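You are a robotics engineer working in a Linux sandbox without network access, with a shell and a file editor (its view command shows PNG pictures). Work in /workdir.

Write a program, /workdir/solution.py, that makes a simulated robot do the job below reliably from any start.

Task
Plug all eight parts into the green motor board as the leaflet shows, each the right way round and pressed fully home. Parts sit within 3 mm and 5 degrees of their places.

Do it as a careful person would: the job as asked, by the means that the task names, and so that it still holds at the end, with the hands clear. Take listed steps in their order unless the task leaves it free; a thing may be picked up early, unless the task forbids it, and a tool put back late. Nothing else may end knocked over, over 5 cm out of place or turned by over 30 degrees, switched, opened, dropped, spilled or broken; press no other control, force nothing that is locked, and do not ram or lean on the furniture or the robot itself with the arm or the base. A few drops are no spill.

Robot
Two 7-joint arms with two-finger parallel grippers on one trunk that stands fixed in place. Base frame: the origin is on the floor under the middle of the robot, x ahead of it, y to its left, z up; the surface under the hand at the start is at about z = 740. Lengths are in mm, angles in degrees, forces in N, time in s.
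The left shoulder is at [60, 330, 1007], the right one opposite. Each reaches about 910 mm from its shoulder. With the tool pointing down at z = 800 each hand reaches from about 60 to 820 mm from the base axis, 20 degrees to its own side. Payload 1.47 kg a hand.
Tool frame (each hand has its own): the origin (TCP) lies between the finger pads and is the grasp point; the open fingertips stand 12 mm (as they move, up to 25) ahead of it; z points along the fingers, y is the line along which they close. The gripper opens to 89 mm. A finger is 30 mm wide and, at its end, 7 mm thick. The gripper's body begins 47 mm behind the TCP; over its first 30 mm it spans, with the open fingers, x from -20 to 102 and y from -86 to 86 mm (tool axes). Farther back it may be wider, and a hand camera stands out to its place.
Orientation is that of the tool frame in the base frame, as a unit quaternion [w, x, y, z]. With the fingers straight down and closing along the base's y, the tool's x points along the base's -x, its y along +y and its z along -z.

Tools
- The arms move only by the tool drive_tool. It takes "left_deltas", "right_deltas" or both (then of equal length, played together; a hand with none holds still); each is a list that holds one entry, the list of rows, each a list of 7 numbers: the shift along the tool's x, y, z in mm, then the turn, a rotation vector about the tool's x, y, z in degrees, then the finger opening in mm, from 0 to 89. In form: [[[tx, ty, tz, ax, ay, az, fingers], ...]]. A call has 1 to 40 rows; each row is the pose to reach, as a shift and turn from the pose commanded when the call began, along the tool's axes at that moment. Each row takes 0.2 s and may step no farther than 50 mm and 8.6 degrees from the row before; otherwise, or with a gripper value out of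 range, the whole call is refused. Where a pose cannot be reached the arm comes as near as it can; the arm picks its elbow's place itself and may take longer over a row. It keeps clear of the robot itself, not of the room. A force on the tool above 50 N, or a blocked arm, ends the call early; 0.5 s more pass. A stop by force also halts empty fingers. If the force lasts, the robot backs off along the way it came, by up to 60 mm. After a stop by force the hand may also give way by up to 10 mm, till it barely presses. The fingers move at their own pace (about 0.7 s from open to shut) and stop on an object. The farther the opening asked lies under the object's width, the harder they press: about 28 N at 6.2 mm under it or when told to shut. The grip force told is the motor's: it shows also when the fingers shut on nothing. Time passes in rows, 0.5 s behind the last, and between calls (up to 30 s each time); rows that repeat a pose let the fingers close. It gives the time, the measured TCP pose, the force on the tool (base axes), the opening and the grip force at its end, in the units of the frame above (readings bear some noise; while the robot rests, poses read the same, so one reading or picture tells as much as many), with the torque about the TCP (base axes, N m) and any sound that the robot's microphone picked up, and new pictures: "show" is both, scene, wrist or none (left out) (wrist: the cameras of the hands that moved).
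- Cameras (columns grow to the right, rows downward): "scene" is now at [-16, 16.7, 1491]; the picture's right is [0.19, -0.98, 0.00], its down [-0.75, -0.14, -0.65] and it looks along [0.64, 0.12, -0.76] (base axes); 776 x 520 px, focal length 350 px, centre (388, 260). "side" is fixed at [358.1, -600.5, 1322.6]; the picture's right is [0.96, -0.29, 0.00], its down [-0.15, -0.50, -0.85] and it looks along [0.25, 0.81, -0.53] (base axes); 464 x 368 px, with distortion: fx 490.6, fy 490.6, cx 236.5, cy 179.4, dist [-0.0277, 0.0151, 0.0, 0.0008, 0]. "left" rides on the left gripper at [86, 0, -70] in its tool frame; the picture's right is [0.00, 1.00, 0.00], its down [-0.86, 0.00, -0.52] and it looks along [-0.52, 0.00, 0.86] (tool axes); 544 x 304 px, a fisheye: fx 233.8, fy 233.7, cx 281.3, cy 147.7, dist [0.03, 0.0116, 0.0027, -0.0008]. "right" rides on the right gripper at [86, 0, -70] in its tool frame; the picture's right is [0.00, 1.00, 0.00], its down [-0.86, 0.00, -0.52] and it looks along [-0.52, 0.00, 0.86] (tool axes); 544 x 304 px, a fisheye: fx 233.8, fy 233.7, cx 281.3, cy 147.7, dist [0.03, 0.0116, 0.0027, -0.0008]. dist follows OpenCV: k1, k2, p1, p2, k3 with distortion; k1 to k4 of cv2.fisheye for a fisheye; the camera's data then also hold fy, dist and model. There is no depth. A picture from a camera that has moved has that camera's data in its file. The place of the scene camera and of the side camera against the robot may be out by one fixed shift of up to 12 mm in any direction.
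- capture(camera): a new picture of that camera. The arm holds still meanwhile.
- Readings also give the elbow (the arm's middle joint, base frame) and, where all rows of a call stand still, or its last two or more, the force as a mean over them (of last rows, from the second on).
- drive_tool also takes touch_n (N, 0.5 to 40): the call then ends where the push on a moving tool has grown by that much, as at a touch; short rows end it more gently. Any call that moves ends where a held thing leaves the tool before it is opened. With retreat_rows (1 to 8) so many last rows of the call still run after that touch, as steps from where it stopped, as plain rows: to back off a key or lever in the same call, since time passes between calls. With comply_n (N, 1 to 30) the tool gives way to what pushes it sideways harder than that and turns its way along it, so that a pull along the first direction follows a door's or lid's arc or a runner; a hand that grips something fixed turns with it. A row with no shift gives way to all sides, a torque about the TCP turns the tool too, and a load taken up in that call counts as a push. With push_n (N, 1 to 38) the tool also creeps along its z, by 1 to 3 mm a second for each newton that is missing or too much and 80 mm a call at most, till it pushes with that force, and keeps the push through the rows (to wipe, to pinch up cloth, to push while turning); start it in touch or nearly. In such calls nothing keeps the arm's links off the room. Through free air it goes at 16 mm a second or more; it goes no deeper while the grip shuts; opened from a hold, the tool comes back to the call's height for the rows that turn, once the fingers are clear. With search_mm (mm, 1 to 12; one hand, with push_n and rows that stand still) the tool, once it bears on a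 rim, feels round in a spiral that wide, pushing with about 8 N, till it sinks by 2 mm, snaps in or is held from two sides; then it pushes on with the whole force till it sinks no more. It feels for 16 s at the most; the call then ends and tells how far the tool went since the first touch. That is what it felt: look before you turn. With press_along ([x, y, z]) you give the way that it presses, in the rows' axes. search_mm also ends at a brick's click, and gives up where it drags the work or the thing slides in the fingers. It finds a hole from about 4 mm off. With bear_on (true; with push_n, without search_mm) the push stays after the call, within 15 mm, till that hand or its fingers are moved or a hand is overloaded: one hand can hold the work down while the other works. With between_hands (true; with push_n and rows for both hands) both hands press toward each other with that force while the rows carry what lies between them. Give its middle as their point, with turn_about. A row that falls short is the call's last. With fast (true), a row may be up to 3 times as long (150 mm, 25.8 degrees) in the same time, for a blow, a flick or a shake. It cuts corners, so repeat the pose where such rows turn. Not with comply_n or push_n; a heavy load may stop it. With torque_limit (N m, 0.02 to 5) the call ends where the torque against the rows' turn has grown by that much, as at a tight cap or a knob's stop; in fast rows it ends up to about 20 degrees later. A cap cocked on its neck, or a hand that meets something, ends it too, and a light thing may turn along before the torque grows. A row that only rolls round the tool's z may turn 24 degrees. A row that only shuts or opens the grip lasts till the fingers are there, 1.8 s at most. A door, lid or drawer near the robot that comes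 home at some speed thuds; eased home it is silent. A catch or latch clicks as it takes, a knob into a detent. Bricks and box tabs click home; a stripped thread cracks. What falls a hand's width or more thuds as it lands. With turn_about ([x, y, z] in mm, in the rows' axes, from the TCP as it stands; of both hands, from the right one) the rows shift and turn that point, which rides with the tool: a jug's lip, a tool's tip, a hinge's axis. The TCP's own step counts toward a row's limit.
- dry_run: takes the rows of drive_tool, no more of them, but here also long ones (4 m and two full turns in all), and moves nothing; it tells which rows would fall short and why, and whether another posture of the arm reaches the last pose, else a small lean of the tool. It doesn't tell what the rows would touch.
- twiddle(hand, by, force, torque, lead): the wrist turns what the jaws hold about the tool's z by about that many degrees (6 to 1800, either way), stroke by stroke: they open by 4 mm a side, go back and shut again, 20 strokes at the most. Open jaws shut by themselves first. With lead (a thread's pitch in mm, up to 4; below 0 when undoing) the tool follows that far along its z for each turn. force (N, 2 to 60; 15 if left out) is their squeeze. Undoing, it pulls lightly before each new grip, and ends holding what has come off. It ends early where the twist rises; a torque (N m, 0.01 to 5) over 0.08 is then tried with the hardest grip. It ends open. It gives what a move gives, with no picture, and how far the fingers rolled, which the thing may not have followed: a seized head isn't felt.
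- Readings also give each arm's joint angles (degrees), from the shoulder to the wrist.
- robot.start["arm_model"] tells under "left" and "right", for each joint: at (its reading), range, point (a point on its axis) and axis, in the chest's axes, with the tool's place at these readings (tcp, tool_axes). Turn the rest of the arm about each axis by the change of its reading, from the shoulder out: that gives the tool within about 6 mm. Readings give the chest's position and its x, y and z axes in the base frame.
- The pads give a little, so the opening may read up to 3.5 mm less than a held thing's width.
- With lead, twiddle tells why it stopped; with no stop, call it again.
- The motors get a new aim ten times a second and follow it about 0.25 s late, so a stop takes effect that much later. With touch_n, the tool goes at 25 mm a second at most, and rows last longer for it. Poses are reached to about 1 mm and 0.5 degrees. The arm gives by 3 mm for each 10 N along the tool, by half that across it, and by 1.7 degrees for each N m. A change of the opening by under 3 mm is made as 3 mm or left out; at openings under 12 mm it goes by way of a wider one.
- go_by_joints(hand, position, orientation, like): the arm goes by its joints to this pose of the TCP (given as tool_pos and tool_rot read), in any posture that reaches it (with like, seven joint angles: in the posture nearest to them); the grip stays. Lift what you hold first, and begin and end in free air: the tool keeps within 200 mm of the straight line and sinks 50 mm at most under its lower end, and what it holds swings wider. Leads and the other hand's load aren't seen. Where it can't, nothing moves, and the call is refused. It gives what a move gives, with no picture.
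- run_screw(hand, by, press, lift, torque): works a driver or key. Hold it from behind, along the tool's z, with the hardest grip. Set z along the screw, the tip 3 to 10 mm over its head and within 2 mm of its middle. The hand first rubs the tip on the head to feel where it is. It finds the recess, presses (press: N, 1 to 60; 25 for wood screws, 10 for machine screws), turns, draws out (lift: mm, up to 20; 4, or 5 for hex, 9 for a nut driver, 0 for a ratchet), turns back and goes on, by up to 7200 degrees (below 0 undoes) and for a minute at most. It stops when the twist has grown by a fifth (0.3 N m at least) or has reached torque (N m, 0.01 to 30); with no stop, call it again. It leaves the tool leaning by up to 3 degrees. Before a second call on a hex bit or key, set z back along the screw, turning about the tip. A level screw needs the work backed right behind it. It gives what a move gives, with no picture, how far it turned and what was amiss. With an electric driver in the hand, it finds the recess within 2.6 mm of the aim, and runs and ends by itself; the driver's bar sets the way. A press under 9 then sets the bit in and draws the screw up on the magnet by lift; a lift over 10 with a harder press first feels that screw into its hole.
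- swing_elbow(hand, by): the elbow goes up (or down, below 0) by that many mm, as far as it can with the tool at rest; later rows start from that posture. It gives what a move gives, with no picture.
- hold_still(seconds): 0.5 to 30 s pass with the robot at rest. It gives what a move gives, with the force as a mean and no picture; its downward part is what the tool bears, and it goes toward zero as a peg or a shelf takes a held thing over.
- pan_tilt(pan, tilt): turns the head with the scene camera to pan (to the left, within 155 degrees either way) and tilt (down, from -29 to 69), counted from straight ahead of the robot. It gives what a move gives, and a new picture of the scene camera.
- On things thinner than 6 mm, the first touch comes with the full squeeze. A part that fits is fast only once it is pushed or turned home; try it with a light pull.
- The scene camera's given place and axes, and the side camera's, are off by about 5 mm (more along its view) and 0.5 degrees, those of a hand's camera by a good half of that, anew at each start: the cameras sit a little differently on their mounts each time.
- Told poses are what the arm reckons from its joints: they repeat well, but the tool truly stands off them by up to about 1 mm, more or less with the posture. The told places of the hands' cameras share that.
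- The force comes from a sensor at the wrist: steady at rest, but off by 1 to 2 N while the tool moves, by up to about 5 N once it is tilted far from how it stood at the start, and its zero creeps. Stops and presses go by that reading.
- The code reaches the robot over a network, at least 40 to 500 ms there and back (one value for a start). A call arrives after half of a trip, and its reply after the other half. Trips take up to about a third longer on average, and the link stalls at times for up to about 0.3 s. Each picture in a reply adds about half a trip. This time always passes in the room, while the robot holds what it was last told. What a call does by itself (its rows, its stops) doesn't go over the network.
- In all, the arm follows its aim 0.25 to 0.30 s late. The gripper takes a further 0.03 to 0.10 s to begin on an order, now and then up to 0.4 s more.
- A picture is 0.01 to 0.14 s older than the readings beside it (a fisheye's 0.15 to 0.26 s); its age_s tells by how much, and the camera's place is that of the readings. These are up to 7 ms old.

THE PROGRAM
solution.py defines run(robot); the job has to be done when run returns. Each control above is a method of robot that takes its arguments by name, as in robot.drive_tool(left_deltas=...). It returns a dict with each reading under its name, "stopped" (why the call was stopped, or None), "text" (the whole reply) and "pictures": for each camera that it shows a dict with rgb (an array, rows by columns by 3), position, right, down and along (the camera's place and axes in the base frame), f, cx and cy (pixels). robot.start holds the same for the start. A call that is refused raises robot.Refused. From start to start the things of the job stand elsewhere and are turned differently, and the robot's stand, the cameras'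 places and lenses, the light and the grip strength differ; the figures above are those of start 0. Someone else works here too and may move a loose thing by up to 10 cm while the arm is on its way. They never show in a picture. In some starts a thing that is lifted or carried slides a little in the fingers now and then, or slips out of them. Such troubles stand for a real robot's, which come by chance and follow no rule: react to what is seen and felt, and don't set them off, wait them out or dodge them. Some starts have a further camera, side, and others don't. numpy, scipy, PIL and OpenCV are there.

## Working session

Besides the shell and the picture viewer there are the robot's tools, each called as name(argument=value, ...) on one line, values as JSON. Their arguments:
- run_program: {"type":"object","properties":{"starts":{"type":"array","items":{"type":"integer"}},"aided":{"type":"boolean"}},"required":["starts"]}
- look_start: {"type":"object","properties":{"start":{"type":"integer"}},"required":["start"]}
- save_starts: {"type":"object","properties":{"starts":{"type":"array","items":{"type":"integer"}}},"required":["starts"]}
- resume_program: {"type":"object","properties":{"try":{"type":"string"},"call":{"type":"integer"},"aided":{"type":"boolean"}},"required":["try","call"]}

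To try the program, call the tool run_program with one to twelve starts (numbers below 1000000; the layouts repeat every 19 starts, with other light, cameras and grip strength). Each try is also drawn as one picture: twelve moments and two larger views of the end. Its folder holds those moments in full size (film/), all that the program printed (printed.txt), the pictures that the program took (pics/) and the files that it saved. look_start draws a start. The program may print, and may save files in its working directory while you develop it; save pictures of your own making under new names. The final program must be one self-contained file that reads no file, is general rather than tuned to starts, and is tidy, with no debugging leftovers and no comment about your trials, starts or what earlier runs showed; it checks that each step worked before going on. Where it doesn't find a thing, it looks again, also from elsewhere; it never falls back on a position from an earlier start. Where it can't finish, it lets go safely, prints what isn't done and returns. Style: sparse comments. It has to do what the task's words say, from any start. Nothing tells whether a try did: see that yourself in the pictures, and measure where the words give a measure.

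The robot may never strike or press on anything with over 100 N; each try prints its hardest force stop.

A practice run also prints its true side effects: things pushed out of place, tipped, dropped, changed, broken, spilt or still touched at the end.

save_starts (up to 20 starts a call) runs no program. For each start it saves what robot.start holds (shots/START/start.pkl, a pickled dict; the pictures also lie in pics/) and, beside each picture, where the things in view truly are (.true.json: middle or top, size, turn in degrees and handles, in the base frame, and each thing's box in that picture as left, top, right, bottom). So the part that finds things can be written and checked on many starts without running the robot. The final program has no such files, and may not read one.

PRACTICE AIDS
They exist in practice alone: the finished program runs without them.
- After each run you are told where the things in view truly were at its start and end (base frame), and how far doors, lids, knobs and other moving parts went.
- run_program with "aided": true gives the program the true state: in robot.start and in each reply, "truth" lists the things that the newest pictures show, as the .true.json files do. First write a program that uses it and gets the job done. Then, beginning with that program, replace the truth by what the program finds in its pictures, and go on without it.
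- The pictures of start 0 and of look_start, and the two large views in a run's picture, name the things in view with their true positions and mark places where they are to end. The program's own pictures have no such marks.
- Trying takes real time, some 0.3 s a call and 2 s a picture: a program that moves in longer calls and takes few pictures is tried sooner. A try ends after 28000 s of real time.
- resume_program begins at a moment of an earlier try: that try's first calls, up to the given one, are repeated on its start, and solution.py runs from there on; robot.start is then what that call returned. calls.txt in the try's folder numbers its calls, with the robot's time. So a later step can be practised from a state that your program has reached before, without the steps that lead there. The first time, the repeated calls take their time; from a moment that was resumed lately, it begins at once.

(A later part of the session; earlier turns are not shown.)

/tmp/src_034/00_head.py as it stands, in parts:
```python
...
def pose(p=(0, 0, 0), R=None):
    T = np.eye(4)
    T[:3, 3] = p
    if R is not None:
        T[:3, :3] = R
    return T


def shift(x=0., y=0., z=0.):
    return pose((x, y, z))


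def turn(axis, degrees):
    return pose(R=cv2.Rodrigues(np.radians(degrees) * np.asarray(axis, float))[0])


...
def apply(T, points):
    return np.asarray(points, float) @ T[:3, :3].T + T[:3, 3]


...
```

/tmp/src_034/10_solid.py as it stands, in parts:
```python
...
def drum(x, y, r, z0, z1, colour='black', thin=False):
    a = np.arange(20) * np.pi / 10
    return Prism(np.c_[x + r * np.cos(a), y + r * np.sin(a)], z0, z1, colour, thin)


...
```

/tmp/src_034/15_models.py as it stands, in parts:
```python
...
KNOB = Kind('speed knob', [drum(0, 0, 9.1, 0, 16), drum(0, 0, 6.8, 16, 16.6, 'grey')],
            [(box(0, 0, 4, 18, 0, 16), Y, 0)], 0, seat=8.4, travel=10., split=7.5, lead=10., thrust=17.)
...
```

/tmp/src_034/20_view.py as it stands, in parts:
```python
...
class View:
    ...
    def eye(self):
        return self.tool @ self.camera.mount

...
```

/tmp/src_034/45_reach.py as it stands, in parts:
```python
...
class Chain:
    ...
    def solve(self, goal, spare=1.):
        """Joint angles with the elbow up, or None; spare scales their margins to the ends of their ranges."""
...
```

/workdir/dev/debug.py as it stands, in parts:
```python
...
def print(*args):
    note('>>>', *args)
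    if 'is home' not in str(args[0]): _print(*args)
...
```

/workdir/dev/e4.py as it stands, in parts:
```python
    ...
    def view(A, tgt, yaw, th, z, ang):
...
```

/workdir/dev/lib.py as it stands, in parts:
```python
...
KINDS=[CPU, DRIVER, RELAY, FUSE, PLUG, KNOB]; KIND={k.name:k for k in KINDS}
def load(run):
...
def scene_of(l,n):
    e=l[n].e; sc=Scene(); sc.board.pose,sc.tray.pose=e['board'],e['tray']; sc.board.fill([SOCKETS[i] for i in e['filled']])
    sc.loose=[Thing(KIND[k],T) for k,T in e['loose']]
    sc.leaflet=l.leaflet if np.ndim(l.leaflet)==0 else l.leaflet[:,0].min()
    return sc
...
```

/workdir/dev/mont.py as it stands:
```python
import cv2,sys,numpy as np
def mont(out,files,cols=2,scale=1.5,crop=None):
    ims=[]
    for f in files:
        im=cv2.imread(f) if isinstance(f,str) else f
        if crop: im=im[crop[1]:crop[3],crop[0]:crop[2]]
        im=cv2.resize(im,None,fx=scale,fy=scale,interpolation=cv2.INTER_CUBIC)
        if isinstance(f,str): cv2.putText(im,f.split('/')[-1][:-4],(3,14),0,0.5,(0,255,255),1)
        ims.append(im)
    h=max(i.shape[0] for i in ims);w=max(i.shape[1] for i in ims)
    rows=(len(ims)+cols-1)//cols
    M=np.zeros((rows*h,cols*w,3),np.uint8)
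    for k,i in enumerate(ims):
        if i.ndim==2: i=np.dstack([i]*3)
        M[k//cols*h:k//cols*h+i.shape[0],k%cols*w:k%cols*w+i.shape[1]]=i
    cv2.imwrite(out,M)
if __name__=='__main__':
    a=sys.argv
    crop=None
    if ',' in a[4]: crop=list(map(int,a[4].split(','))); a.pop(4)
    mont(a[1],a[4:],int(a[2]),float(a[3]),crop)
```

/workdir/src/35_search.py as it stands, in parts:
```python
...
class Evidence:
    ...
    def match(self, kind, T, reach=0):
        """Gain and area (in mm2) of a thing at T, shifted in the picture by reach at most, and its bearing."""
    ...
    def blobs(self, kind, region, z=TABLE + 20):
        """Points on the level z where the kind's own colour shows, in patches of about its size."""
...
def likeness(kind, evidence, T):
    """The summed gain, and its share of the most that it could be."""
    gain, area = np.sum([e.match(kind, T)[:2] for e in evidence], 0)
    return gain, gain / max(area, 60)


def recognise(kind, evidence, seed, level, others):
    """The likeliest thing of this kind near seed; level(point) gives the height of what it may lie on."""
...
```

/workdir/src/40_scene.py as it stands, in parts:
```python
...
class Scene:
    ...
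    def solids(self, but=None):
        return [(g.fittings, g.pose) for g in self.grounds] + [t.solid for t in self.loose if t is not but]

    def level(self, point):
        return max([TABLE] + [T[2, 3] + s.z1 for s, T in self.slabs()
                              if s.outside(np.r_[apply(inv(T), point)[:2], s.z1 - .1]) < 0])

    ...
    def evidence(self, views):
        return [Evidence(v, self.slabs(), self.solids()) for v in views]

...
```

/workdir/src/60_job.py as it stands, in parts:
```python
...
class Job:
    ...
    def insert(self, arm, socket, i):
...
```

```bash
cd /workdir; cat src/45_reach.py src/50_arm.py src/55_grips.py; cat dev/lib.py dev/show.py dev/reg.py dev/debug.py
```

```text
# ---------------------------------------------------------------- the arms

CRUISE = TABLE + 58


class Chain:
    """An arm's kinematics."""
    EASY = np.array([0., 25, 0, 115, 0, 50, 0])
    MARGINS = np.array([12, 12, 12, 38, 12, 12, 20])

    def __init__(self, start, side):
        model = start['arm_model'][side]
        chest = pose(start['chest position'], np.transpose(start['chest axes']))
        self.at, (self.lo, self.hi) = np.array(model['at']), np.transpose(model['range'])
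        self.points, self.axes = apply(chest, model['point']), unit(model['axis'] @ chest[:3, :3].T)
        self.tool = chest @ pose(model['tcp'], Rotation.from_matrix(np.transpose(model['tool_axes'])).as_matrix())
        self.shoulder = self.points[0]

    def forward(self, q):
        """The tool's pose, and each joint's point and axis."""
        T, points, axes = np.eye(4), [], []
        for p, a, d in zip(self.points, self.axes, q - self.at):
            points.append(apply(T, p))
            axes.append(T[:3, :3] @ a)
            R = cv2.Rodrigues(np.radians(d) * a)[0]
            T = T @ pose(p - R @ p, R)
        return T @ self.tool, np.array(points), np.array(axes)

    def solve(self, goal, spare=1.):
        """Joint angles with the elbow up, or None; spare scales their margins to the ends of their ranges."""
        wrist = apply(goal, (0, 0, -247)) - self.shoulder
        if norm(wrist) > 770 - 40 * spare:
            return None
        for roll in (0,) if goal[2, 2] < -.85 else (0, 35, -35):
            q = self.EASY.copy()
            q[0], q[2] = heading(wrist) * self.axes[0, 2], roll
            T, _, axes = self.forward(q)
            q[6] = np.clip(unstep(goal @ inv(T))[3:] @ axes[6], -150, 150)
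            if self.converge(q, goal, spare):
                return q
        return None

    def converge(self, q, goal, spare):
        ease = np.array([1, 1, .15, 1, .7, 1, 1])
        for _ in range(25):
            T, points, axes = self.forward(q)
            error = np.r_[(goal[:3, 3] - T[:3, 3]) / 4, unstep(goal @ inv(T))[3:]]
            if norm(error) < .2:
                return ((q > self.lo + spare * self.MARGINS).all() and (q < self.hi - spare * 20).all()
                        and points[3:, 2].min() > TABLE + 70 + spare * 20)
            J = np.c_[np.cross(axes, T[:3, 3] - points) * np.pi / 720, axes].T * ease
            d = ease * (J.T @ np.linalg.solve(J @ J.T + .003 * np.eye(6), error))
            q += d * min(1, 25 / np.abs(d).max())
        return False


def to_station(T):
    """Position, swing away from straight down (a rotation vector's x and y), and spin."""
    swing = unit(np.cross(-Z, T[:3, 2])) * angle(-Z, T[:3, 2])
    return np.r_[T[:3, 3], swing[:2], heading((step([0, 0, 0, *-swing]) @ T)[:, 0])]


def from_station(s):
    return step([*s[:5], 0]) @ aim((0, 0, 0), s[5])


class Arm:
    """An arm with its hand camera; held is the part between its fingers, posed in the tool's frame."""

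    def __init__(self, robot, side, scene):
        self.robot, self.side, self.scene = robot, side, scene
        self.sign = 1 if side == 'left' else -1
        self.camera, self.chain = Camera(), Chain(robot.start, side)
        self.home = aim((370, self.sign * 470, 940), 0)
        self.grip, self.held, self.width = 89., None, 0.
        self.read(robot.start)
        self.tare = self.force

    def read(self, reply):
        w, x, y, z = reply[self.side + '_tool_rot']
        self.tool = pose(reply[self.side + '_tool_pos'], Rotation.from_quat([x, y, z, w]).as_matrix())
        self.force = np.array(reply[self.side + '_wrist_force'])
        self.opening = reply[self.side + '_gripper_width']
        self.joints = np.array(reply[self.side + '_joint angles'])
        self.reply = reply
        self.scene.snapped |= 'snap' in str(reply.get('heard'))
        if self.held and self.opening < max(self.width - 4, 2):
            kind, self.held = self.held.kind, None
            self.scene.hint = self.tool[:3, 3].copy()
            raise Trouble(f'the {kind.name} slipped out')

    def distance(self, point):
        return norm((point - self.chain.shoulder)[:2])

    def outward(self, point):
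        return heading(point - self.chain.shoulder)

    def leaning(self, point, lean, azimuth):
        """A tool pose at point whose fingers lean outward."""
        return pose(point) @ turn(turn(Z, self.outward(point))[:3, 1], -lean) @ aim((0, 0, 0), azimuth)

    def crosses(self, point, spare):
        """Whether the point lies too near the other arm."""
        return self.sign * point[1] < (.2 * spare - .8) * point[0]

    def reaches(self, T, spare=1.):
        hand = apply(T, HAND_CLOUD)
        return (hand[:, 2].min() > CRUISE - 12 + 8 * spare and self.scene.clear(hand, 20 * spare)
                and not self.crosses(T[:3, 3], spare) and self.chain.solve(T, spare) is not None)

    def enters(self, T, spare=1.):
        return self.reaches(T, spare) and self.reaches(T @ shift(z=-40), spare)

    def follow(self, path, grip=None, pace=25., rest=0, **how):
        """Goes through the poses at pace mm a row; tells whether it got there without a stop."""
        self.grip = self.grip if grip is None else float(np.clip(grip, 0, 89))
        poses = []
        for A, B in zip([self.tool, *path], path):
            far, turned = gap(A, B)
            n = int(max(far / pace, turned / 7.5)) + 1
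            poses += [blend(A, B, (k + 1) / n) for k in range(n)]
        poses += poses[-1:] * rest
        while poses:
            rows = list(itertools.takewhile(lambda d: norm(d[3:]) < 170,
                                            (unstep(inv(self.tool) @ T) for T in poses[:40])))
            poses = poses[len(rows):]
            self.read(self.robot.drive_tool(
                **{self.side + '_deltas': [[[*map(float, d), self.grip] for d in rows]]}, **how))
            if self.reply['stopped'] or poses and not close(poses[0], self.tool, pace + 9, 8.5):
                return False
        return close(path[-1], self.tool, 3.5, 2.5)

    def move(self, goal, **how):
        if not self.follow([goal], **how) and (self.reply['stopped'] or not self.follow([goal], **how)):
            raise Trouble(f'the {self.side} hand was held up')

    def feel(self, goal, pace=2.):
        """Goes from free air toward goal until it touches something; gives how far it stayed short."""
        self.tare = self.force
        self.follow([goal], pace=pace, touch_n=3.)
        return gap(self.tool, goal)[0] if self.reply['stopped'] else None

    def bear(self, newtons, floor=-np.inf):
        """Brings the downward push to newtons in small steps, unless the hand sinks to floor or slides aside."""
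        inward, start = unit((self.chain.shoulder - self.tool[:3, 3]) * (1, 1, 0)), self.tool
        for _ in range(35):
            force = self.force - self.tare
            slides = newtons > force[2] and norm((self.tool - start)[:2, 3]) > 6
            if abs(newtons - force[2]) < 1.5 or self.tool[2, 3] < floor or slides:
                break
            down = np.clip(.7 * (newtons - force[2]), -8, 4 if force[2] < 20 else 2.5)
            self.follow([pose((.28 * inward - Z) * down + .4 * force * (1, 1, 0)) @ self.tool], pace=1.5)
            note('  bear', down, self.tool[:3, 3], self.force - self.tare)
            if self.reply['stopped']:
                break

    def unload(self):
        if (self.force - self.tare)[2] > 3:
            self.bear(1)

    def open(self, opening):
        self.held = None
        self.follow([self.tool], grip=opening, rest=2)

    def look(self):
        self.follow([self.tool], rest=1, show='wrist')
        return View(self.reply['pictures'][self.side], self.tool, self.opening, self.camera)

    def jump(self, goal):
        x, y, z, w = Rotation.from_matrix(goal[:3, :3]).as_quat()
        like = self.chain.solve(goal, .4)
        self.read(self.robot.go_by_joints(hand=self.side, position=goal[:3, 3].tolist(), orientation=[w, x, y, z],
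                                          **({} if like is None else {'like': like.tolist()})))

    def lifted(self, T):
        """T, raised so far that the hand and its load pass over everything."""
        points = [p.corners for p in fingers(self.opening) + fingers(self.width if self.held else self.grip) + HAND]
        if self.held:
            points.append(apply(self.held.pose, self.held.kind.cloud))
        return raised(T, max(0, CRUISE - apply(T, np.concatenate(points))[:, 2].min()))

    def route(self, goal):
        """A low way to goal that keeps off the leaflet and turns the wrist the way its range allows."""
        target = self.chain.solve(goal, .4)
        if target is None:
            raise Trouble(f'a pose is out of the {self.side} hand\'s reach')
        spins = [to_station(self.chain.forward(q)[0])[5] for q in np.linspace(self.joints, target, 16)]
        a, b = to_station(self.tool), to_station(goal)
        b[5] += 360 * round((a[5] + wrap(np.diff(spins)).sum() - b[5]) / 360)
        aside = np.r_[450, (a[1:3] + b[1:3]) / 2]
        for stations in ([a, b], [a, np.r_[aside, a[3:]], np.r_[aside, b[3:]], b]):
            path = []
            for s, t in zip(stations, stations[1:]):
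                n = int(max(norm(t[:3] - s[:3]) / 29, norm(t[3:] - s[3:]) / 7)) + 1
                path += [self.lifted(from_station(u)) for u in np.linspace(s, t, n + 1)[1:]]
            if all(self.scene.clear(apply(T, HAND_CLOUD), 8) for T in path):
                break
        return path

    def travel(self, goal, grip=None):
        """Goes up, across, and to goal or as near over it as is safe."""
        if self.lifted(self.tool)[2, 3] > self.tool[2, 3] + 2:
            self.move(self.lifted(self.tool), pace=12)
        self.grip = self.grip if grip is None else grip
        path = self.route(goal)
        if not self.follow(path, pace=35) and (gap(self.tool, path[-1])[0] > 15 or not self.follow(path[-1:])):
            self.move(raised(self.tool, max(0, TABLE + 160 - self.tool[2, 3])))
            self.jump(raised(goal, max(0, TABLE + 160 - goal[2, 3])))
            self.move(path[-1])

    def park(self):
        if gap(self.tool, self.home)[0] > 10:
            self.travel(self.home)
            if np.abs(self.joints - self.chain.solve(self.home)).max() > 20:
                self.jump(self.home)

    def watch(self, point, azimuth, lean=0., distance=145.):
        """A picture of point, with the camera turned by azimuth from the outward way; None if out of reach."""
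        outward = self.outward(point)
        T = aim((0, 0, 0), outward + azimuth, lean)
        T = pose(point - apply(T @ CAMERA, (0, 0, distance))) @ T
        for back in (0, 20, 40, 65, 90):
            goal = self.lifted(pose(turn(Z, outward)[:3, 0] * -back) @ T)
            if self.reaches(goal):
                self.travel(goal, None if self.held else 89)
                return self.look()
        return None

    def views(self, point, distance=145.):
        """Pictures of point from three sides, beginning with the side where the camera is."""
        way = -1 if wrap(heading(self.tool[:, 0]) - self.outward(point)) > 0 else 1
        views = []
        for azimuth, lean in ((-75, 0), (0, 20), (75, 0), (125, 0), (-125, 0)):
            if len(views) < 3:
                views += filter(None, [self.watch(point, way * azimuth, lean, distance)])
        return views


# ---------------------------------------------------------------- choosing grips

SLACK = 6.


class Grips:
    """The ways to hold a kind, as tool poses in its frame; those of a family are turned alike.

    backed: the fingertips bear on a ledge; seating: the merit for putting the part in;
    lower, upper: fit for giving it to the other hand, and for taking it.
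    """

    def __init__(self, kind):
        self.kind, self.families, rows = kind, [], []
        for (handle, axis, merit), side, roll in itertools.product(kind.handles, (1, -1), range(0, 360, 10)):
            ahead = turn(axis, roll)[:3, :3] @ (-Z if axis[2] == 0 else X)
            frame = pose((handle.lo + handle.hi) / 2, np.c_[np.cross(side * axis, ahead), side * axis, ahead])
            family = list(self.family(handle, frame, merit))
            if family:
                self.families.append(np.arange(len(family)) + len(rows))
                rows += family
        self.poses, self.width, self.merit, self.backed, off_centre, low, high = map(np.array, zip(*rows))
        lean = np.degrees(np.arccos(np.clip(-self.poses[:, 2, 2], -1, 1)))
        self.seating = np.where((lean < 25) & (off_centre < 5.5),
                                .3 * self.backed - .035 * lean - .03 * off_centre, -np.inf)
        self.lower = (lean > 85) & (high < kind.split - 1)
        self.upper = (lean < 25) & (low > kind.split + 1)

    def family(self, handle, frame, merit):
        kind, back = self.kind, inv(frame)
        face, body, middle = apply(back, cloud([handle], 1)), apply(back, kind.cloud), apply(back, kind.middle)
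        width = np.ptp(face[:, 1])
        face = face[face[:, 1] > width / 2 - .01][:, ::2]
        wider = body[np.abs(body[:, 1]) > width / 2 + .7][:, ::2]
        for x, z in itertools.product(np.arange(-21, 22, 1.5), face[:, 1].min() + np.arange(2, 13, 1)):
            pad = face[(np.abs(face[:, 0] - x) < 14.3) & (face[:, 1] < z - .9)]
            if len(pad) < 6 or ((np.abs(wider[:, 0] - x) < 16.5) & (wider[:, 1] < z + 1.3)).any():
                continue
            centre = pad.mean(0)
            overhang = np.clip(abs(centre[0] - x) - 11, 0, None)
            score = (min(norm(pad.std(0)) / 4.6, 1) + np.interp(z - pad[:, 1].min(), (0, 7, 11), (0, 1, 1.05)) + merit
                     - .1 * overhang - .015 * (abs(x - middle[0]) + norm(centre - middle[::2])))
            tips = apply(frame, [(x - 15, 0, z), (x + 15, 0, z)])[:, 2]
            under = wider[(np.abs(wider[:, 0] - x) < 13) & (wider[:, 1] < z + 2.4)]
            yield (frame @ shift(x, 0, z - tip_reach(width)), width, score, len(under) > 0,
                   norm(apply(frame, (centre[0], 0, centre[1]))[:2]), tips.min(), tips.max())

    def options(self, arm, T, relief, among=True, spare=1.):
        """For each grip of a part at T: its merit there (-inf if it can't be had), and the tool's pose."""
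        merit, best = np.full(len(self.poses), -np.inf), np.zeros_like(self.poses)
        among = np.broadcast_to(among, merit.shape)
        for spin, rows in itertools.product(self.kind.spins, self.families):
            rows = rows[among[rows]]
            tools = T @ spin @ self.poses[rows]
            if not len(rows) or angle(tools[0, :3, 2], -Z) > 36:
                continue
            room = relief.room(tools, self.width[rows[0]] + SLACK)
            tool = tools[np.argmax(room + self.merit[rows])]
            if np.isfinite(room).any() and arm.enters(tool, spare):
                twist = abs(wrap(heading(tool[:, 0]) - arm.outward(tool[:3, 3])))
                room -= .008 * angle(tool[:3, 2], -Z) + .004 * max(twist - 100, 0) + .0005 * twist
                room -= .002 * max(arm.distance(tool[:3, 3]) - 670, 0)
                better = room > merit[rows]
                merit[rows[better]], best[rows[better]] = room[better], tools[better]
        return merit, best

    def kin(self, i):
        """Which grips are of grip i's family."""
        return np.isin(np.arange(len(self.poses)), next(rows for rows in self.families if i in rows))

    def leaders(self, merit, count):
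        """The best grip of each of the best families."""
        best = [rows[merit[rows].argmax()] for rows in self.families]
        return sorted((i for i in best if np.isfinite(merit[i])), key=lambda i: -merit[i])[:count]

    def clash(self, giver, taker):
        """Whether two hands with these grips would meet, also while the taker looks from either side."""
        back = inv(self.poses[giver]) @ self.poses[taker]
        digits = finger_cloud(round(self.width[taker] + SLACK))
        for offset in (np.eye(4), *TAKER_VIEWS):
            for points, margin in ((digits, 1), (HAND_CLOUD, 10)):
                points = apply(back @ offset, points)
                if (any(p.outside(points).min() < margin for p in fingers(self.width[giver] + SLACK))
                        or any(p.outside(points).min() < 10 for p in HAND)):
                    return True
        return False


grips = functools.cache(Grips)
TAKER_VIEWS = shift(0, -40, -40), shift(0, 40, -40), shift(0, 0, -25)
ATTITUDES = np.array([from_station([0, 0, 0, *(tilt * turn(Z, way)[:2, 0]), spin])
                      for tilt in range(0, 91, 15) for way in range(0, 360, 20 if tilt else 360)
                      for spin in range(0, 360, 20)])


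def rough_grip(arm, thing, relief, tried):
    """The merit and the tool's pose for closing on a part regardless of its faces."""
    points, best = apply(thing.pose, thing.kind.cloud), (-np.inf, None)
    for lean, azimuth in itertools.product((0, 15, 30, 40), range(0, 360, 15)):
        T = arm.leaning(thing.middle, lean, azimuth)
        x, y, z = apply(inv(T), points).T
        opening, tools, merits = np.ptp(y) + SLACK, [], []
        for aside, depth in itertools.product((0, -8, 8), range(-2, 11, 2)):
            tools.append(T @ shift(aside, (y.min() + y.max()) / 2, depth - tip_reach(opening)))
            between = (np.abs(x - aside) < 14) & (z < depth - 1)
            merits.append(between.mean() + .1 * np.ptp(y[between]) if between.mean() > .2 else -np.inf)
        merits += relief.room(np.array(tools), opening) - .12 * opening - .3 * sum(close(T, t, 50, 25) for t in tried)
        if merits.max() > best[0] and arm.enters(tools[merits.argmax()], .6):
            best = merits.max(), tools[merits.argmax()]
    return best


def meeting(giver, taker, give, take, place):
    """A pose for a part in the air over place where two arms can have these grips on it, or None."""
    parts = ATTITUDES @ inv(take)
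    strain = 0
    for arm, tools in ((giver, parts @ give), (taker, parts @ take)):
        strain += np.arccos(tools[:, :3, 2] @ unit(np.array([.45, -.5 * arm.sign, -.74]))) ** 2
        strain += .3 * np.clip(-tools[:, 2, 0], 0, 1) ** 2 - .1 * tools[:, 0, 0]
    for high, i in itertools.product((70, 100, 130, 160), np.argsort(strain)[:40]):
        T = pose(place + (0, 40 * giver.sign, high), parts[i, :3, :3])
        needed = [(giver, T @ give), (taker, T @ take), (giver, T @ give @ shift(z=-70)),
                  (taker, T @ take @ shift(z=-170)), *((taker, T @ take @ v) for v in TAKER_VIEWS[:2])]
        if all(arm.reaches(tool) for arm, tool in needed):
            return T
    return None
import glob,pickle,sys,os
sys.path.insert(0,'/workdir/dev')
for _f in sorted(glob.glob('/workdir/src/*.py')):
    exec(compile(open(_f).read(),_f,'exec'))
from mont import mont
os.chdir('/workdir')
np.set_printoptions(precision=2,suppress=True,linewidth=170)
def crop(view,c,half=(60,48),k=4,gamma=.7):
    c=np.round(c).astype(int)
    im=cv2.copyMakeBorder(view.rgb[...,::-1],200,200,200,200,0)[c[1]+200-half[1]:c[1]+200+half[1],c[0]+200-half[0]:c[0]+200+half[0]]
    im=cv2.resize((255*(im/255.)**gamma).astype(np.uint8),None,fx=k,fy=k,interpolation=cv2.INTER_CUBIC)
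    def dots(uv,col):
        for u in (uv-c+half+.5)*k-.5: cv2.circle(im,(int(u[0]*16),int(u[1]*16)),16,col,-1,cv2.LINE_AA,4)
    return im,dots
def load12(s):
    log=pickle.load(open(f'/workdir/runs/012_start{s}/log.pkl','rb')); out=[]; cams={}
    for side in ('left','right'):
        cams[side]=Camera()
        sup=calibrate(cams[side],[View(e[2],e[3],e[4],cams[side]) for e in log if e[0]==side and e[1]=='fingers'])
        cams[side].sup=sup
    for e in log:
        v=View(e[2],e[3],e[4],cams[e[0]]); v.tag,v.side,v.truth=e[1],e[0],e[5]; out.append(v)
    return out,cams
KINDS=[CPU, DRIVER, RELAY, FUSE, PLUG, KNOB]; KIND={k.name:k for k in KINDS}
def load(run):
    d=pickle.load(open(f'/workdir/runs/{run}/log.pkl','rb')); cams={}
    for s,(e,w) in d['cams'].items(): cams[s]=Camera(e); cams[s].white=w
    class L(dict):
        def __missing__(self,n):
            e=d['log'][n-1]
            v=View(dict(e['data'],rgb=cv2.imdecode(e['data']['rgb'],1)),e['tool'],e['opening'],cams[e['side']])
            v.e=e; v.truth=e['truth']; v.side=e['side']; self[n]=v; return v
    l=L(); l.n=len(d['log']); l.cams=cams; l.leaflet=d['leaflet']; l.log=d['log']
    return l
def scene_of(l,n):
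    e=l[n].e; sc=Scene(); sc.board.pose,sc.tray.pose=e['board'],e['tray']; sc.board.fill([SOCKETS[i] for i in e['filled']])
    sc.loose=[Thing(KIND[k],T) for k,T in e['loose']]
    sc.leaflet=l.leaflet if np.ndim(l.leaflet)==0 else l.leaflet[:,0].min()
    return sc
def truth(v,name): return [(t['centre'],t.get('turn'),t.get('tilt')) for t in v.truth or [] if t['name']==name]
class FakeRobot:
    Refused=KeyError
    start=pickle.load(open('/workdir/shots/0/start.pkl','rb'))
def job_of(l,n):
    job=Job(FakeRobot()); job.scene=scene_of(l,n); job.board=job.scene.board
    for a in job.arms: a.scene=job.scene; a.camera=l.cams[a.side]
    return job
from lib import *
ims=[]
for a in sys.argv[1:]:
    run,n,name=a.split(','); n=int(n); kind=[k for k in KINDS if name in k.name][0]
    l=load(run); vs=[l[k] for k in (n-2,n-1,n) if not l[k].far and l[k].side==l[n].side]; sc=scene_of(l,n)
    A=np.zeros((3,3)); b=np.zeros(3)
    for v in vs:
        P=np.eye(3)-np.outer(v.eye[:3,2],v.eye[:3,2]); A+=P; b+=P@v.eye[:3,3]
    pt=np.linalg.solve(A,b)
    t=min([t for v in vs for t in v.truth if t['name']==kind.name],key=lambda t:norm(t['centre']-pt)); print(t,pt)
    sc.loose=[t for t in sc.loose if norm((t.middle-pt)[:2])>70]
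    print('seeds',[b.round() for e in sc.evidence(vs) for b in e.blobs(kind,REGION) if norm(b-pt)<70])
    sc.update(vs,pt,kind); th=sc.closest(kind,np.array(t["centre"]),99); print(th and (th.middle,th.trust,angle(th.pose[:3,2],Z)))
    row=[]
    for v in (vs*2)[:3]:
        c=v.pixels(np.array(t['centre'])); im,dots=crop(v,c,(50,50),2); row.append(im)
        if th: dots(v.pixels(apply(th.pose,edge_marks(kind.shape,v,th.pose,1.5)[0])),(0,0,255))
        keep=v.rgb; m=np.zeros_like(keep)
        for k,col in (('black',(0,0,90)),('grey',(150,150,150)),('purple',(160,0,200)),('yellow',(255,255,0)),('foam',(255,150,150)),('blue',(0,80,255)),('orange',(255,120,0)),('red',(255,0,0)),('green',(0,255,0)),('board',(0,110,0)),('pin',(255,255,200))): m[v.masks[k]]=col
        v.rgb=m; row.append(crop(v,c,(50,50),2)[0]); v.rgb=keep
    ims.append(np.hstack(row))
cv2.imwrite('v/a.png',np.vstack(ims))
from lib import *
import re,time
def box_centre(k):
    c=np.concatenate([p.corners for p in k.prisms]); return (c.min(0)+c.max(0))/2
bad=0;tot=0;trs=collections.defaultdict(list)
for run in sys.argv[1:]:
    l=load(run); done=[]
    for line in open(f'runs/{run}/notes.txt'):
        m=re.match(r'\s*(\d+)\s+(\d+) examine (\w+) ([a-z ]+?) (None|\()',line)
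        if not m: continue
        n=int(m[2]); vs=[l[k] for k in (n-2,n-1,n) if not l[k].far and l[k].side==m[3]]
        A=np.zeros((3,3)); b=np.zeros(3)
        for v in vs:
            P=np.eye(3)-np.outer(v.eye[:3,2],v.eye[:3,2]); A+=P; b+=P@v.eye[:3,3]
        pt=np.linalg.solve(A,b); sc=scene_of(l,n); sc.loose=[t for t in sc.loose if norm((t.middle-pt)[:2])>70]
        for g in sc.grounds:
            if norm(g.pose[:3,3]-pt)<170: g.follow(vs)
        t0=time.time(); sc.update(vs,pt,KIND[m[4]]); dt=time.time()-t0
        found=[t for t in sc.loose if norm((t.middle-pt)[:2])<70]; out=[]
        for t in vs[-1].truth:
            if t['name'] in KIND and norm((t['centre']-pt)[:2])<55:
                k=KIND[t['name']]
                if any(norm(apply(sc.board.pose@s.pose,box_centre(k))-t['centre'])<4 for s in sc.board.filled): continue
                f=[x for x in found if x.kind is k and norm(apply(x.pose,box_centre(k))-t['centre'])<12]; tot+=1
                if not f: out.append(f"MISS {k.name} {t['centre']} tilt {t['tilt']}"); bad+=1; continue
                f=f[0]; found.remove(f); d=apply(f.pose,box_centre(k))-t['centre']; dt_=angle(f.pose[:3,2],Z)-t['tilt']; trs[k.name].append(f.trust)
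                if norm(d[:2])>(3.3 if "start14" in run else 2.2) or abs(d[2])>3.9 or abs(dt_)>3.5: out.append(f"OFF {k.name} {d.round(1)} tilt {t['tilt']} {dt_:+.0f} trust {f.trust:.2f} r{norm((t['centre']-pt)[:2]):.0f}"); bad+=1
        for f in found:
            if not any(t['name']==f.kind.name and norm(t['centre']-f.middle)<14 for v in vs for t in v.truth): out.append(f'FALSE {f.kind.name} {f.middle.round()} {f.trust:.2f}'); bad+=1
        if out: print(run,n,m[3],m[4],round(dt,1),out,flush=True)
print('bad',bad,'of',tot,{k:np.percentile(v,(0,10,50)).round(2).tolist() for k,v in trs.items()})


import pickle, time, traceback
np.set_printoptions(precision=1, suppress=True, linewidth=200)
_LOG, _job, _notes = [], [], open('notes.txt', 'w')
_print = print
def _fmt(a):
    if isinstance(a, (float, np.floating)): return '%.2f' % a
    if isinstance(a, (tuple, list)): return '(' + ' '.join(map(_fmt, a)) + ')'
    return str(a)
def note(*args):
    _notes.write('%3d %3d ' % (_calls[0], len(_LOG)) + ' '.join(map(_fmt, args)) + '\n'); _notes.flush()
    if args[0] in ('seat', 'press') and not args[2]: _print(*map(_fmt, args))
def print(*args):
    note('>>>', *args)
    if 'is home' not in str(args[0]): _print(*args)
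_calls = [0]
_read = Arm.read
def read(self, reply):
    if reply is not self.robot.start: _calls[0] += 1
    if reply.get('stopped') and 'as much as was asked' not in reply['stopped']: note('STOP', reply['stopped'][:160])
    for line in reply['text'].split('\n'):
        if 'sound' in line or 'heard' in line: note('SOUND', line[:150])
    _read(self, reply)
Arm.read = read
_look = Arm.look
def look(self):
    v = _look(self)
    sc = self.scene
    _LOG.append(dict(side=self.side, data=v.data, tool=v.tool, opening=v.opening, truth=self.reply.get('truth'), call=_calls[0],
                     held=self.held and (self.held.kind.name, self.held.pose.copy()), board=sc.board.pose, tray=sc.tray.pose,
                     filled=[SOCKETS.index(s) for s in sc.board.filled], loose=[(t.kind.name, t.pose) for t in sc.loose]))
    if self.held and self.reply.get('truth'):
        k = self.held.kind; c = apply(v.tool @ self.held.pose, (0, 0, max(p.z1 for p in k.prisms) / 2))
        t = [t for t in self.reply['truth'] if t['name'] == k.name]
        if t:
            t = min(t, key=lambda t: norm(c - t['centre']))
            note('    true-in-hand', v.tool[:3, :3].T @ (t['centre'] - c), 'tilt', t['tilt'], round(angle((v.tool @ self.held.pose)[:3, 2], Z)))
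    return v
Arm.look = look
_moves = open('moves.txt', 'w')
_follow = Arm.follow
def follow(self, path, *a, **k):
    before = self.tool
    try: return _follow(self, path, *a, **k)
    finally:
        _moves.write('%3d %s %s want %s off %s F %s q %s open %.1f | %s\n' % (
            _calls[0], self.side[0], {x: y for x, y in k.items() if x != 'press_along'}, unstep(inv(before) @ path[-1]), unstep(inv(path[-1]) @ self.tool),
            self.force, self.joints.round().astype(int), self.opening, ' '.join(self.reply['text'].split('clock')[0].split())[:300])); _moves.flush()
Arm.follow = follow
_jump = Arm.jump
def jump(self, goal):
    note('jump', self.side, goal[:3, 3], self.joints.round()); _jump(self, goal)
Arm.jump = jump
_init = Job.__init__
def init(self, robot): _init(self, robot); _job.append(self)
Job.__init__ = init
_run = run
def run(robot):
    t0 = time.process_time()
    try: _run(robot)
    except Exception: _print(traceback.format_exc()[-900:]); note(traceback.format_exc())
    j = _job[0]
    _print('filled', len(j.board.filled), 'calls', _calls[0], 'pics', len(_LOG), 'cpu', round(time.process_time() - t0))
    for e in _LOG: e['data'] = dict(e['data'], rgb=cv2.imencode('.webp', np.ascontiguousarray(e['data']['rgb']), [cv2.IMWRITE_WEBP_QUALITY, 101])[1])
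    pickle.dump(dict(log=_LOG, cams={a.side: (a.camera.error, a.camera.white) for a in j.arms},
                     leaflet=j.scene.leaflet), open('log.pkl', 'wb'))
KINDS = [CPU, DRIVER, RELAY, FUSE, PLUG, KNOB]
```

```bash
cd /workdir; export OMP_NUM_THREADS=1 OPENBLAS_NUM_THREADS=1; python3 dev/show.py 038_start107,12,knob 038_start107,22,knob 038_start107,39,knob 038_start107,44,knob; cat runs/038_start107/notes.txt | grep -v bear | head -60
```

```text
{'name': 'speed knob', 'centre': [420.0, -32.0, 748.0], 'size': [18.0, 18.0, 17.0], 'yaw': 176.0, 'tilt': 0, 'foot_top_z': [740.0, 757.0]} [416.83 -34.02 763.93]
seeds [array([430., -28., 760.]), array([413., -43., 760.])]
None
{'name': 'speed knob', 'centre': [420.0, -32.0, 748.0], 'size': [18.0, 18.0, 17.0], 'yaw': 176.0, 'tilt': 0, 'foot_top_z': [740.0, 757.0]} [423.49 -23.01 761.78]
seeds [array([430., -26., 760.]), array([487., -27., 760.]), array([413., -42., 760.])]
None
{'name': 'speed knob', 'centre': [420.0, -32.0, 748.0], 'size': [18.0, 18.0, 17.0], 'yaw': 176.0, 'tilt': 0, 'foot_top_z': [740.0, 757.0]} [418.99 -32.9  757.74]
seeds [array([431., -27., 760.]), array([487., -25., 760.]), array([412., -43., 760.])]
(array([420.28, -32.53, 748.75]), np.float64(0.6785186772452635), np.float64(0.05510789019787746))
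{'name': 'speed knob', 'centre': [419.0, -30.0, 748.0], 'size': [18.0, 18.0, 17.0], 'yaw': -106.0, 'tilt': 0, 'foot_top_z': [740.0, 757.0]} [416.55 -32.46 763.74]
seeds [array([429., -25., 760.]), array([411., -40., 760.])]
(array([419.42, -30.  , 748.15]), np.float64(0.7151571186267303), np.float64(0.16774946143295882))
 10   4 examine left speed knob None
 16   7 examine left speed knob ([531.  -33.8 760.8] 0.06 0.58)
 16   7 plans ((1.78 left _ins) (0.88 left set_down) (0.26 right _ins) (0.88 right set_down))
 18   8 pick [ 0.  -0.  -0.5  0.1  0.  -1.4] 0.88 0.32
 21   8 grasp 18.00 17.70 None [-0.   0.  -0.1 -0.   0.   0.1]
 22   9     true-in-hand [-0.5 -0.6 -0.6] tilt 0 0
 22   9 hold [-0. -0.] 0.72 89 free [-0.  -0.   0.   0.6  3.2 -0. ] 0.76 17.70
 23   9 lift [ 0.1 -0.2  0.1]
 24   9 >>> Trying again: a pose is out of the left hand's reach.
 25   9 lift [ 0.  -0.3 -0.1]
 37  12 examine left speed knob None
 45  16 examine left speed knob None
 51  19 examine left speed knob None
 57  22 examine left speed knob None
 58  22 jump left [370. 470. 940.] [-140.   45.  124.  142.  -38.   71.    8.]
 68  26 examine left speed knob None
 69  26 jump left [370. 470. 940.] [-58. -28.  31. 144.  16.  61. -38.]
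 83  32 examine left speed knob ([610.  198.8 776. ] 89.97 0.32)
 83  32 plans ((-inf left _ins) (-0.20 left set_down) (-inf right _ins) (-0.68 right set_down))
 89  35 examine left speed knob None
 89  35 >>> Trying again: the speed knob is no longer where it was.
 92  35 jump left [370. 470. 940.] [-66. -30.  37. 144.  20.  62. -42.]
103  39 examine left speed knob ([420.3 -32.5 748.8] 0.06 0.68)
103  39 plans ((1.77 left _ins) (0.88 left set_down) (0.33 right _ins) (0.88 right set_down))
105  40 pick [ 0.1 -0.3 -0.5  0.2  0.1  0.8] 0.89 0.78
109  40 grasp 18.00 17.70 None [-0.6 -0.2 -0.2  0.2  0.1  0.2]
110  41     true-in-hand [-0.8 -0.7 -0.6] tilt 0 0
110  41 hold [-0.  -0.2] 0.68 77 free [-0.  -0.3  0.   2.6  3.   0. ] 0.73 17.70
111  41 lift [ 0.  -0.1  0.3]
112  41 >>> Trying again: a pose is out of the left hand's reach.
113  41 lift [-0.3 -0.1  0.3]
125  44 examine left speed knob ([419.4 -30.  748.2] 0.17 0.72)
125  44 plans ((1.52 left _ins) (0.76 left set_down) (0.32 right _ins) (0.88 right set_down))
127  45 pick [-0.2 -0.  -0.3  0.2  0.1  1.1] 0.93 0.83
130  45 grasp 18.00 18.10 None [ 0.4  0.1  0.4  0.2  0.1 -0. ]
131  46     true-in-hand [-0.2  0.2 -1. ] tilt 0 0
131  46 hold [-0.3 -0. ] 0.79 98 free [-0.3  0.   0.   0.3  1.5 -0. ] 0.79 18.10
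132  46 lift [-0.3 -0.1 -0.4]
135  47     true-in-hand [ 0.2  0.  -0.2] tilt 1 0
135  47 hold [0.  0.1] 0.60 75 free [ 0.2  0.2  0.  -3.  10.4  0. ] 0.55 18.10
137  48     true-in-hand [-0.1  0.5  0.1] tilt 0 0
137  48 hold [0.3 0. ] 0.66 82 free [-0.1  0.   0.  -0.7 10.1 -0. ] 0.60 18.10
139  48 touch [ 0.5 -0.1  0.7]
144  48 seat speed knob False 18
147  49     true-in-hand [-0.2 -0.2 -0.1] tilt 1 0
147  49 hold [0.3 0.1] 0.62 77 free [ 0.   0.2  0.  -2.7 10.6  0. ] 0.60 18.10
147  49 foot [ 0.4  0.4 -8.1]
156  49 SOUND heard: snap
164  49 press speed knob True 1.75 0.05 46
178  52 misfit speed knob [-0.   0.1  1.1  0.1 -0.8 -7.7] 0.89
179  52 >>> All eight parts are home.
```

View /workdir/v/a.png

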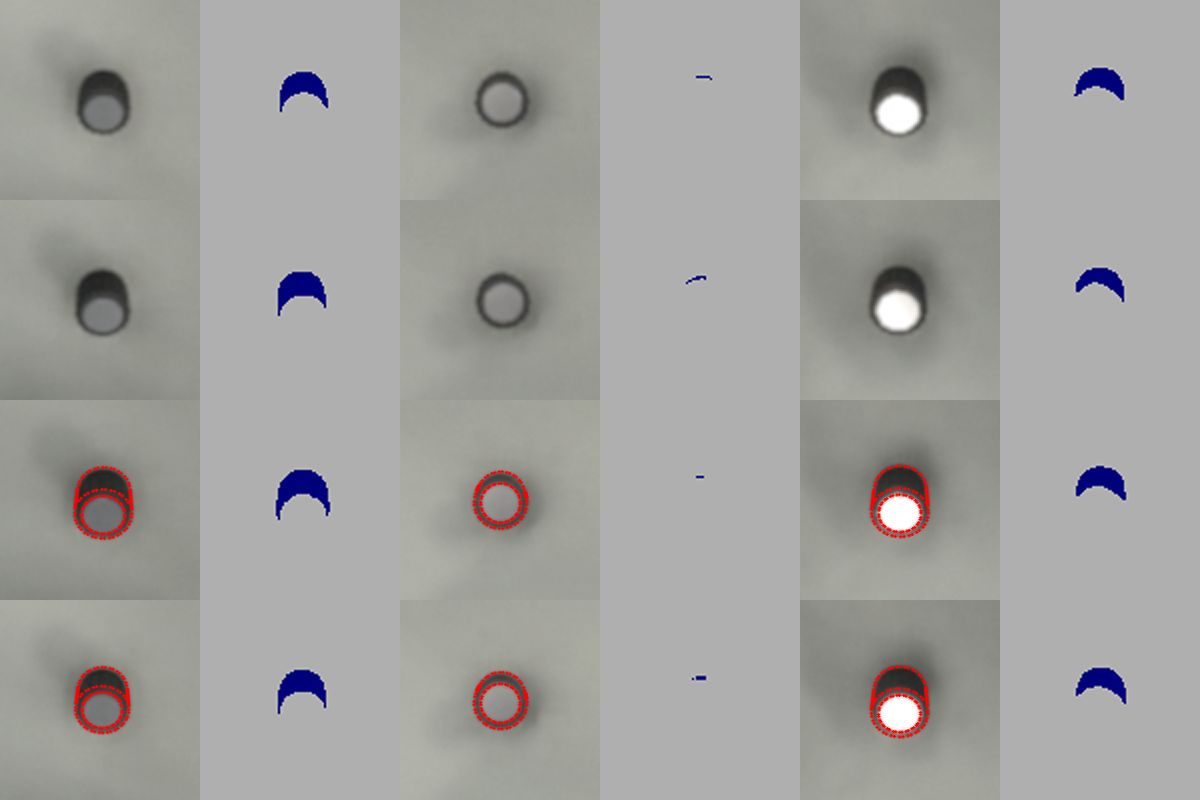

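```bash
cd /workdir; export OMP_NUM_THREADS=1 OPENBLAS_NUM_THREADS=1; cat > dev/t.py <<'E'
from lib import *
l=load('038_start107')
for n in (12,22,39,44):
    vs=[l[k] for k in (n-2,n-1,n)]; sc=scene_of(l,n); sc.loose=[]
    ev=sc.evidence(vs); kind=KNOB
    seeds=[b for e in ev for b in e.blobs(kind,drum(420,-32,40,0,1000))]
    print(n,'true',likeness(kind,ev,shift(420.3,-32.3,740.5)))
    for seed in seeds+[np.mean(seeds,0)]:
        for rest in kind.rests:
            best=[]
            for yaw in range(0, (1, 360, 180)[kind.order] if abs(rest[2, 2]) > .99 else 360, 15):
                T = shift(*seed[:2], sc.level(seed)) @ turn(Z, yaw) @ rest
                A, b, total = np.diag([1e-3, 1e-3, .02]), np.zeros(3), 0
                for e in ev:
                    gain, _, ray = e.match(kind, T, max(9, kind.radius / 2))
                    across = (np.eye(3) - np.outer(ray, ray)) * (gain > 0)
                    A, b, total = A + across, b + across @ (e.view.eye[:3, 3] - apply(T, kind.middle)), total + gain
                T = pose(np.linalg.solve(A, b)) @ T
                best.append((total+likeness(kind,ev,T)[0],apply(T,kind.middle)))
            b=max(best,key=first); print('  seed',seed.round(),'rest',round(rest[2,2],1),round(b[0]),b[1].round(1))
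        th=recognise(kind,ev,seed,sc.level,sc.solids()); print('   ->',th and (th.middle,th.trust))
E
python3 dev/t.py
```

```text
12 true (np.float64(113.17296490174816), np.float64(0.35777301002714745))
  seed [430. -28. 760.] rest 1.0 47 [420.7 -32.1 745.7]
  seed [430. -28. 760.] rest 0.0 -1296 [430.4 -27.6 749. ]
  seed [430. -28. 760.] rest -1.0 -1457 [430.4 -27.6 748.4]
   -> None
  seed [413. -43. 760.] rest 1.0 -11 [418.7 -33.5 748.3]
  seed [413. -43. 760.] rest 0.0 -1226 [412.6 -43.  749. ]
  seed [413. -43. 760.] rest -1.0 -1456 [412.6 -43.  748.4]
   -> None
  seed [421. -35. 760.] rest 1.0 314 [420.1 -32.7 746.9]
  seed [421. -35. 760.] rest 0.0 -780 [421.5 -35.3 749. ]
  seed [421. -35. 760.] rest -1.0 -974 [421.5 -35.3 748.4]
   -> (array([420.35, -32.75, 748.56]), np.float64(0.5950574555484125))
22 true (np.float64(127.4617012632954), np.float64(0.41750463197335186))
  seed [430. -26. 760.] rest 1.0 -33 [420.9 -31.6 747.1]
  seed [430. -26. 760.] rest 0.0 -1332 [430.5 -26.2 749. ]
  seed [430. -26. 760.] rest -1.0 -1515 [430.5 -26.2 748.4]
   -> None
  seed [413. -42. 760.] rest 1.0 96 [419.6 -33.2 748.3]
  seed [413. -42. 760.] rest 0.0 -1276 [412.7 -41.8 749. ]
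  seed [413. -42. 760.] rest -1.0 -1477 [412.7 -41.8 748.4]
   -> None
  seed [422. -34. 760.] rest 1.0 333 [420.  -32.5 747.3]
  seed [422. -34. 760.] rest 0.0 -804 [421.6 -34.  749. ]
  seed [422. -34. 760.] rest -1.0 -943 [421.6 -34.  748.4]
   -> (array([420.28, -32.65, 748.62]), np.float64(0.6687411819029412))
39 true (np.float64(153.1582370913124), np.float64(0.4706285859522208))
  seed [431. -27. 760.] rest 1.0 123 [420.4 -32.  746.4]
  seed [431. -27. 760.] rest 0.0 -1278 [430.7 -27.3 749. ]
  seed [431. -27. 760.] rest -1.0 -1467 [430.7 -27.3 748.4]
   -> (array([420.28, -32.53, 748.75]), np.float64(0.6785186772452635))
  seed [412. -43. 760.] rest 1.0 30 [418.5 -33.3 748.3]
  seed [412. -43. 760.] rest 0.0 -1213 [412.2 -43.1 749. ]
  seed [412. -43. 760.] rest -1.0 -1415 [412.2 -43.1 748.4]
   -> None
  seed [421. -35. 760.] rest 1.0 367 [419.6 -32.7 747.5]
  seed [421. -35. 760.] rest 0.0 -760 [421.5 -35.2 749. ]
  seed [421. -35. 760.] rest -1.0 -914 [421.5 -35.2 748.4]
   -> (array([420.29, -32.53, 748.76]), np.float64(0.6751871985950668))
44 true (np.float64(-105.35438624454906), np.float64(-0.2434286743743947))
  seed [429. -25. 760.] rest 1.0 129 [419.2 -29.3 746.1]
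  seed [429. -25. 760.] rest 0.0 -1303 [429.4 -24.7 749. ]
  seed [429. -25. 760.] rest -1.0 -1470 [429.4 -24.7 748.4]
   -> (array([419.42, -30.  , 748.15]), np.float64(0.7151571186267303))
  seed [411. -40. 760.] rest 1.0 -46 [417.6 -31.  748.3]
  seed [411. -40. 760.] rest 0.0 -1193 [411.4 -40.4 749. ]
  seed [411. -40. 760.] rest -1.0 -1428 [411.4 -40.4 748.4]
   -> None
  seed [420. -33. 760.] rest 1.0 329 [418.7 -30.2 746.2]
  seed [420. -33. 760.] rest 0.0 -749 [420.4 -32.5 749. ]
  seed [420. -33. 760.] rest -1.0 -928 [420.4 -32.5 748.4]
   -> (array([419.42, -30.  , 748.14]), np.float64(0.7179863321872746))
```

```bash
cd /workdir; export OMP_NUM_THREADS=1 OPENBLAS_NUM_THREADS=1; cp -r src /tmp/src_038; sed -i 's/e.match(kind, T, max(9, kind.radius \/ 2))/e.match(kind, T, 14)/' src/35_search.py; sed -i 's/e.match(kind, T, max(9, kind.radius \/ 2))/e.match(kind, T, 14)/' dev/t.py; python3 dev/t.py | grep -v "rest [0-]"; python3 -c "
import sys; sys.path.insert(0,'dev')
from lib import *
print([(k.name,k.radius) for k in KINDS])"; ls runs | grep -E "^03[34]"
```

```text
12 true (np.float64(113.17296490174816), np.float64(0.35777301002714745))
  seed [430. -28. 760.] rest 1.0 263 [419.6 -33.2 747.2]
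   -> (array([420.35, -32.74, 748.58]), np.float64(0.589785367833968))
  seed [413. -43. 760.] rest 1.0 288 [420.  -32.9 748.1]
   -> (array([420.35, -32.75, 748.57]), np.float64(0.6067067900828165))
  seed [421. -35. 760.] rest 1.0 314 [420.1 -32.7 746.9]
   -> (array([420.35, -32.75, 748.56]), np.float64(0.5950574555484125))
22 true (np.float64(127.4617012632954), np.float64(0.41750463197335186))
  seed [430. -26. 760.] rest 1.0 268 [419.6 -32.9 748. ]
   -> (array([420.28, -32.65, 748.63]), np.float64(0.6782443531058638))
  seed [413. -42. 760.] rest 1.0 323 [420.  -32.9 748. ]
   -> (array([420.28, -32.65, 748.63]), np.float64(0.6884350666736738))
  seed [422. -34. 760.] rest 1.0 333 [420.  -32.5 747.3]
   -> (array([420.28, -32.65, 748.62]), np.float64(0.6687411819029412))
39 true (np.float64(153.1582370913124), np.float64(0.4706285859522208))
  seed [431. -27. 760.] rest 1.0 309 [419.3 -33.  747.7]
   -> (array([420.29, -32.53, 748.76]), np.float64(0.675182684437246))
  seed [412. -43. 760.] rest 1.0 358 [419.7 -32.8 747.8]
   -> (array([420.28, -32.53, 748.75]), np.float64(0.6794677556049675))
  seed [421. -35. 760.] rest 1.0 367 [419.6 -32.7 747.5]
   -> (array([420.29, -32.53, 748.76]), np.float64(0.6751871985950668))
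44 true (np.float64(-105.35438624454906), np.float64(-0.2434286743743947))
  seed [429. -25. 760.] rest 1.0 275 [418.1 -30.3 746.2]
   -> (array([419.43, -30.01, 748.19]), np.float64(0.6633545079690178))
  seed [411. -40. 760.] rest 1.0 326 [419.2 -30.  747.5]
   -> (array([419.42, -30.  , 748.14]), np.float64(0.7282394079679966))
  seed [420. -33. 760.] rest 1.0 329 [418.7 -30.2 746.2]
   -> (array([419.42, -30.  , 748.14]), np.float64(0.7179863321872746))
[('processor module', np.float64(31.90522549056209)), ('motor driver', np.float64(19.57922464596565)), ('relay', np.float64(19.690800762049378)), ('fuse', np.float64(14.861348362735704)), ('terminal plug', np.float64(15.88656272119971)), ('speed knob', np.float64(12.229583450839717))]
033_start65
033_start69
033_start70
033_start71
033_start72
033_start73
033_start74
033_start75
033_start76
033_start77
033_start86
033_start87
034_start71
034_start72
034_start78
034_start79
034_start80
034_start81
034_start82
034_start83
034_start84
034_start85
034_start88
034_start94
```

```bash
cd /workdir; export OMP_NUM_THREADS=1 OPENBLAS_NUM_THREADS=1; sed -i 's/e.match(kind, T, 14)/e.match(kind, T, max(14, kind.radius \/ 2))/' src/35_search.py
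mkdir -p /tmp/olddev; sed 's#/workdir/src/#/tmp/src_038/#' dev/lib.py > /tmp/olddev/lib.py; cp dev/reg.py /tmp/olddev/reg.py
R=$(ls runs | grep -E "^03[34]")
(timeout 570 python3 dev/reg.py $R > /tmp/reg_new.txt 2>&1 &) ; timeout 570 python3 /tmp/olddev/reg.py $R > /tmp/reg_old.txt 2>&1; sleep 3; echo OLD; cat /tmp/reg_old.txt; echo NEW; cat /tmp/reg_new.txt
```

```text
OLD
033_start69 64 right fuse 7.8 ['OFF fuse [-0.4  2.4 -1. ] tilt 86 +3 trust 0.75 r6']
NEW
033_start69 64 right fuse 7.6 ['OFF fuse [-0.4  2.4 -1. ] tilt 86 +3 trust 0.75 r6']
```

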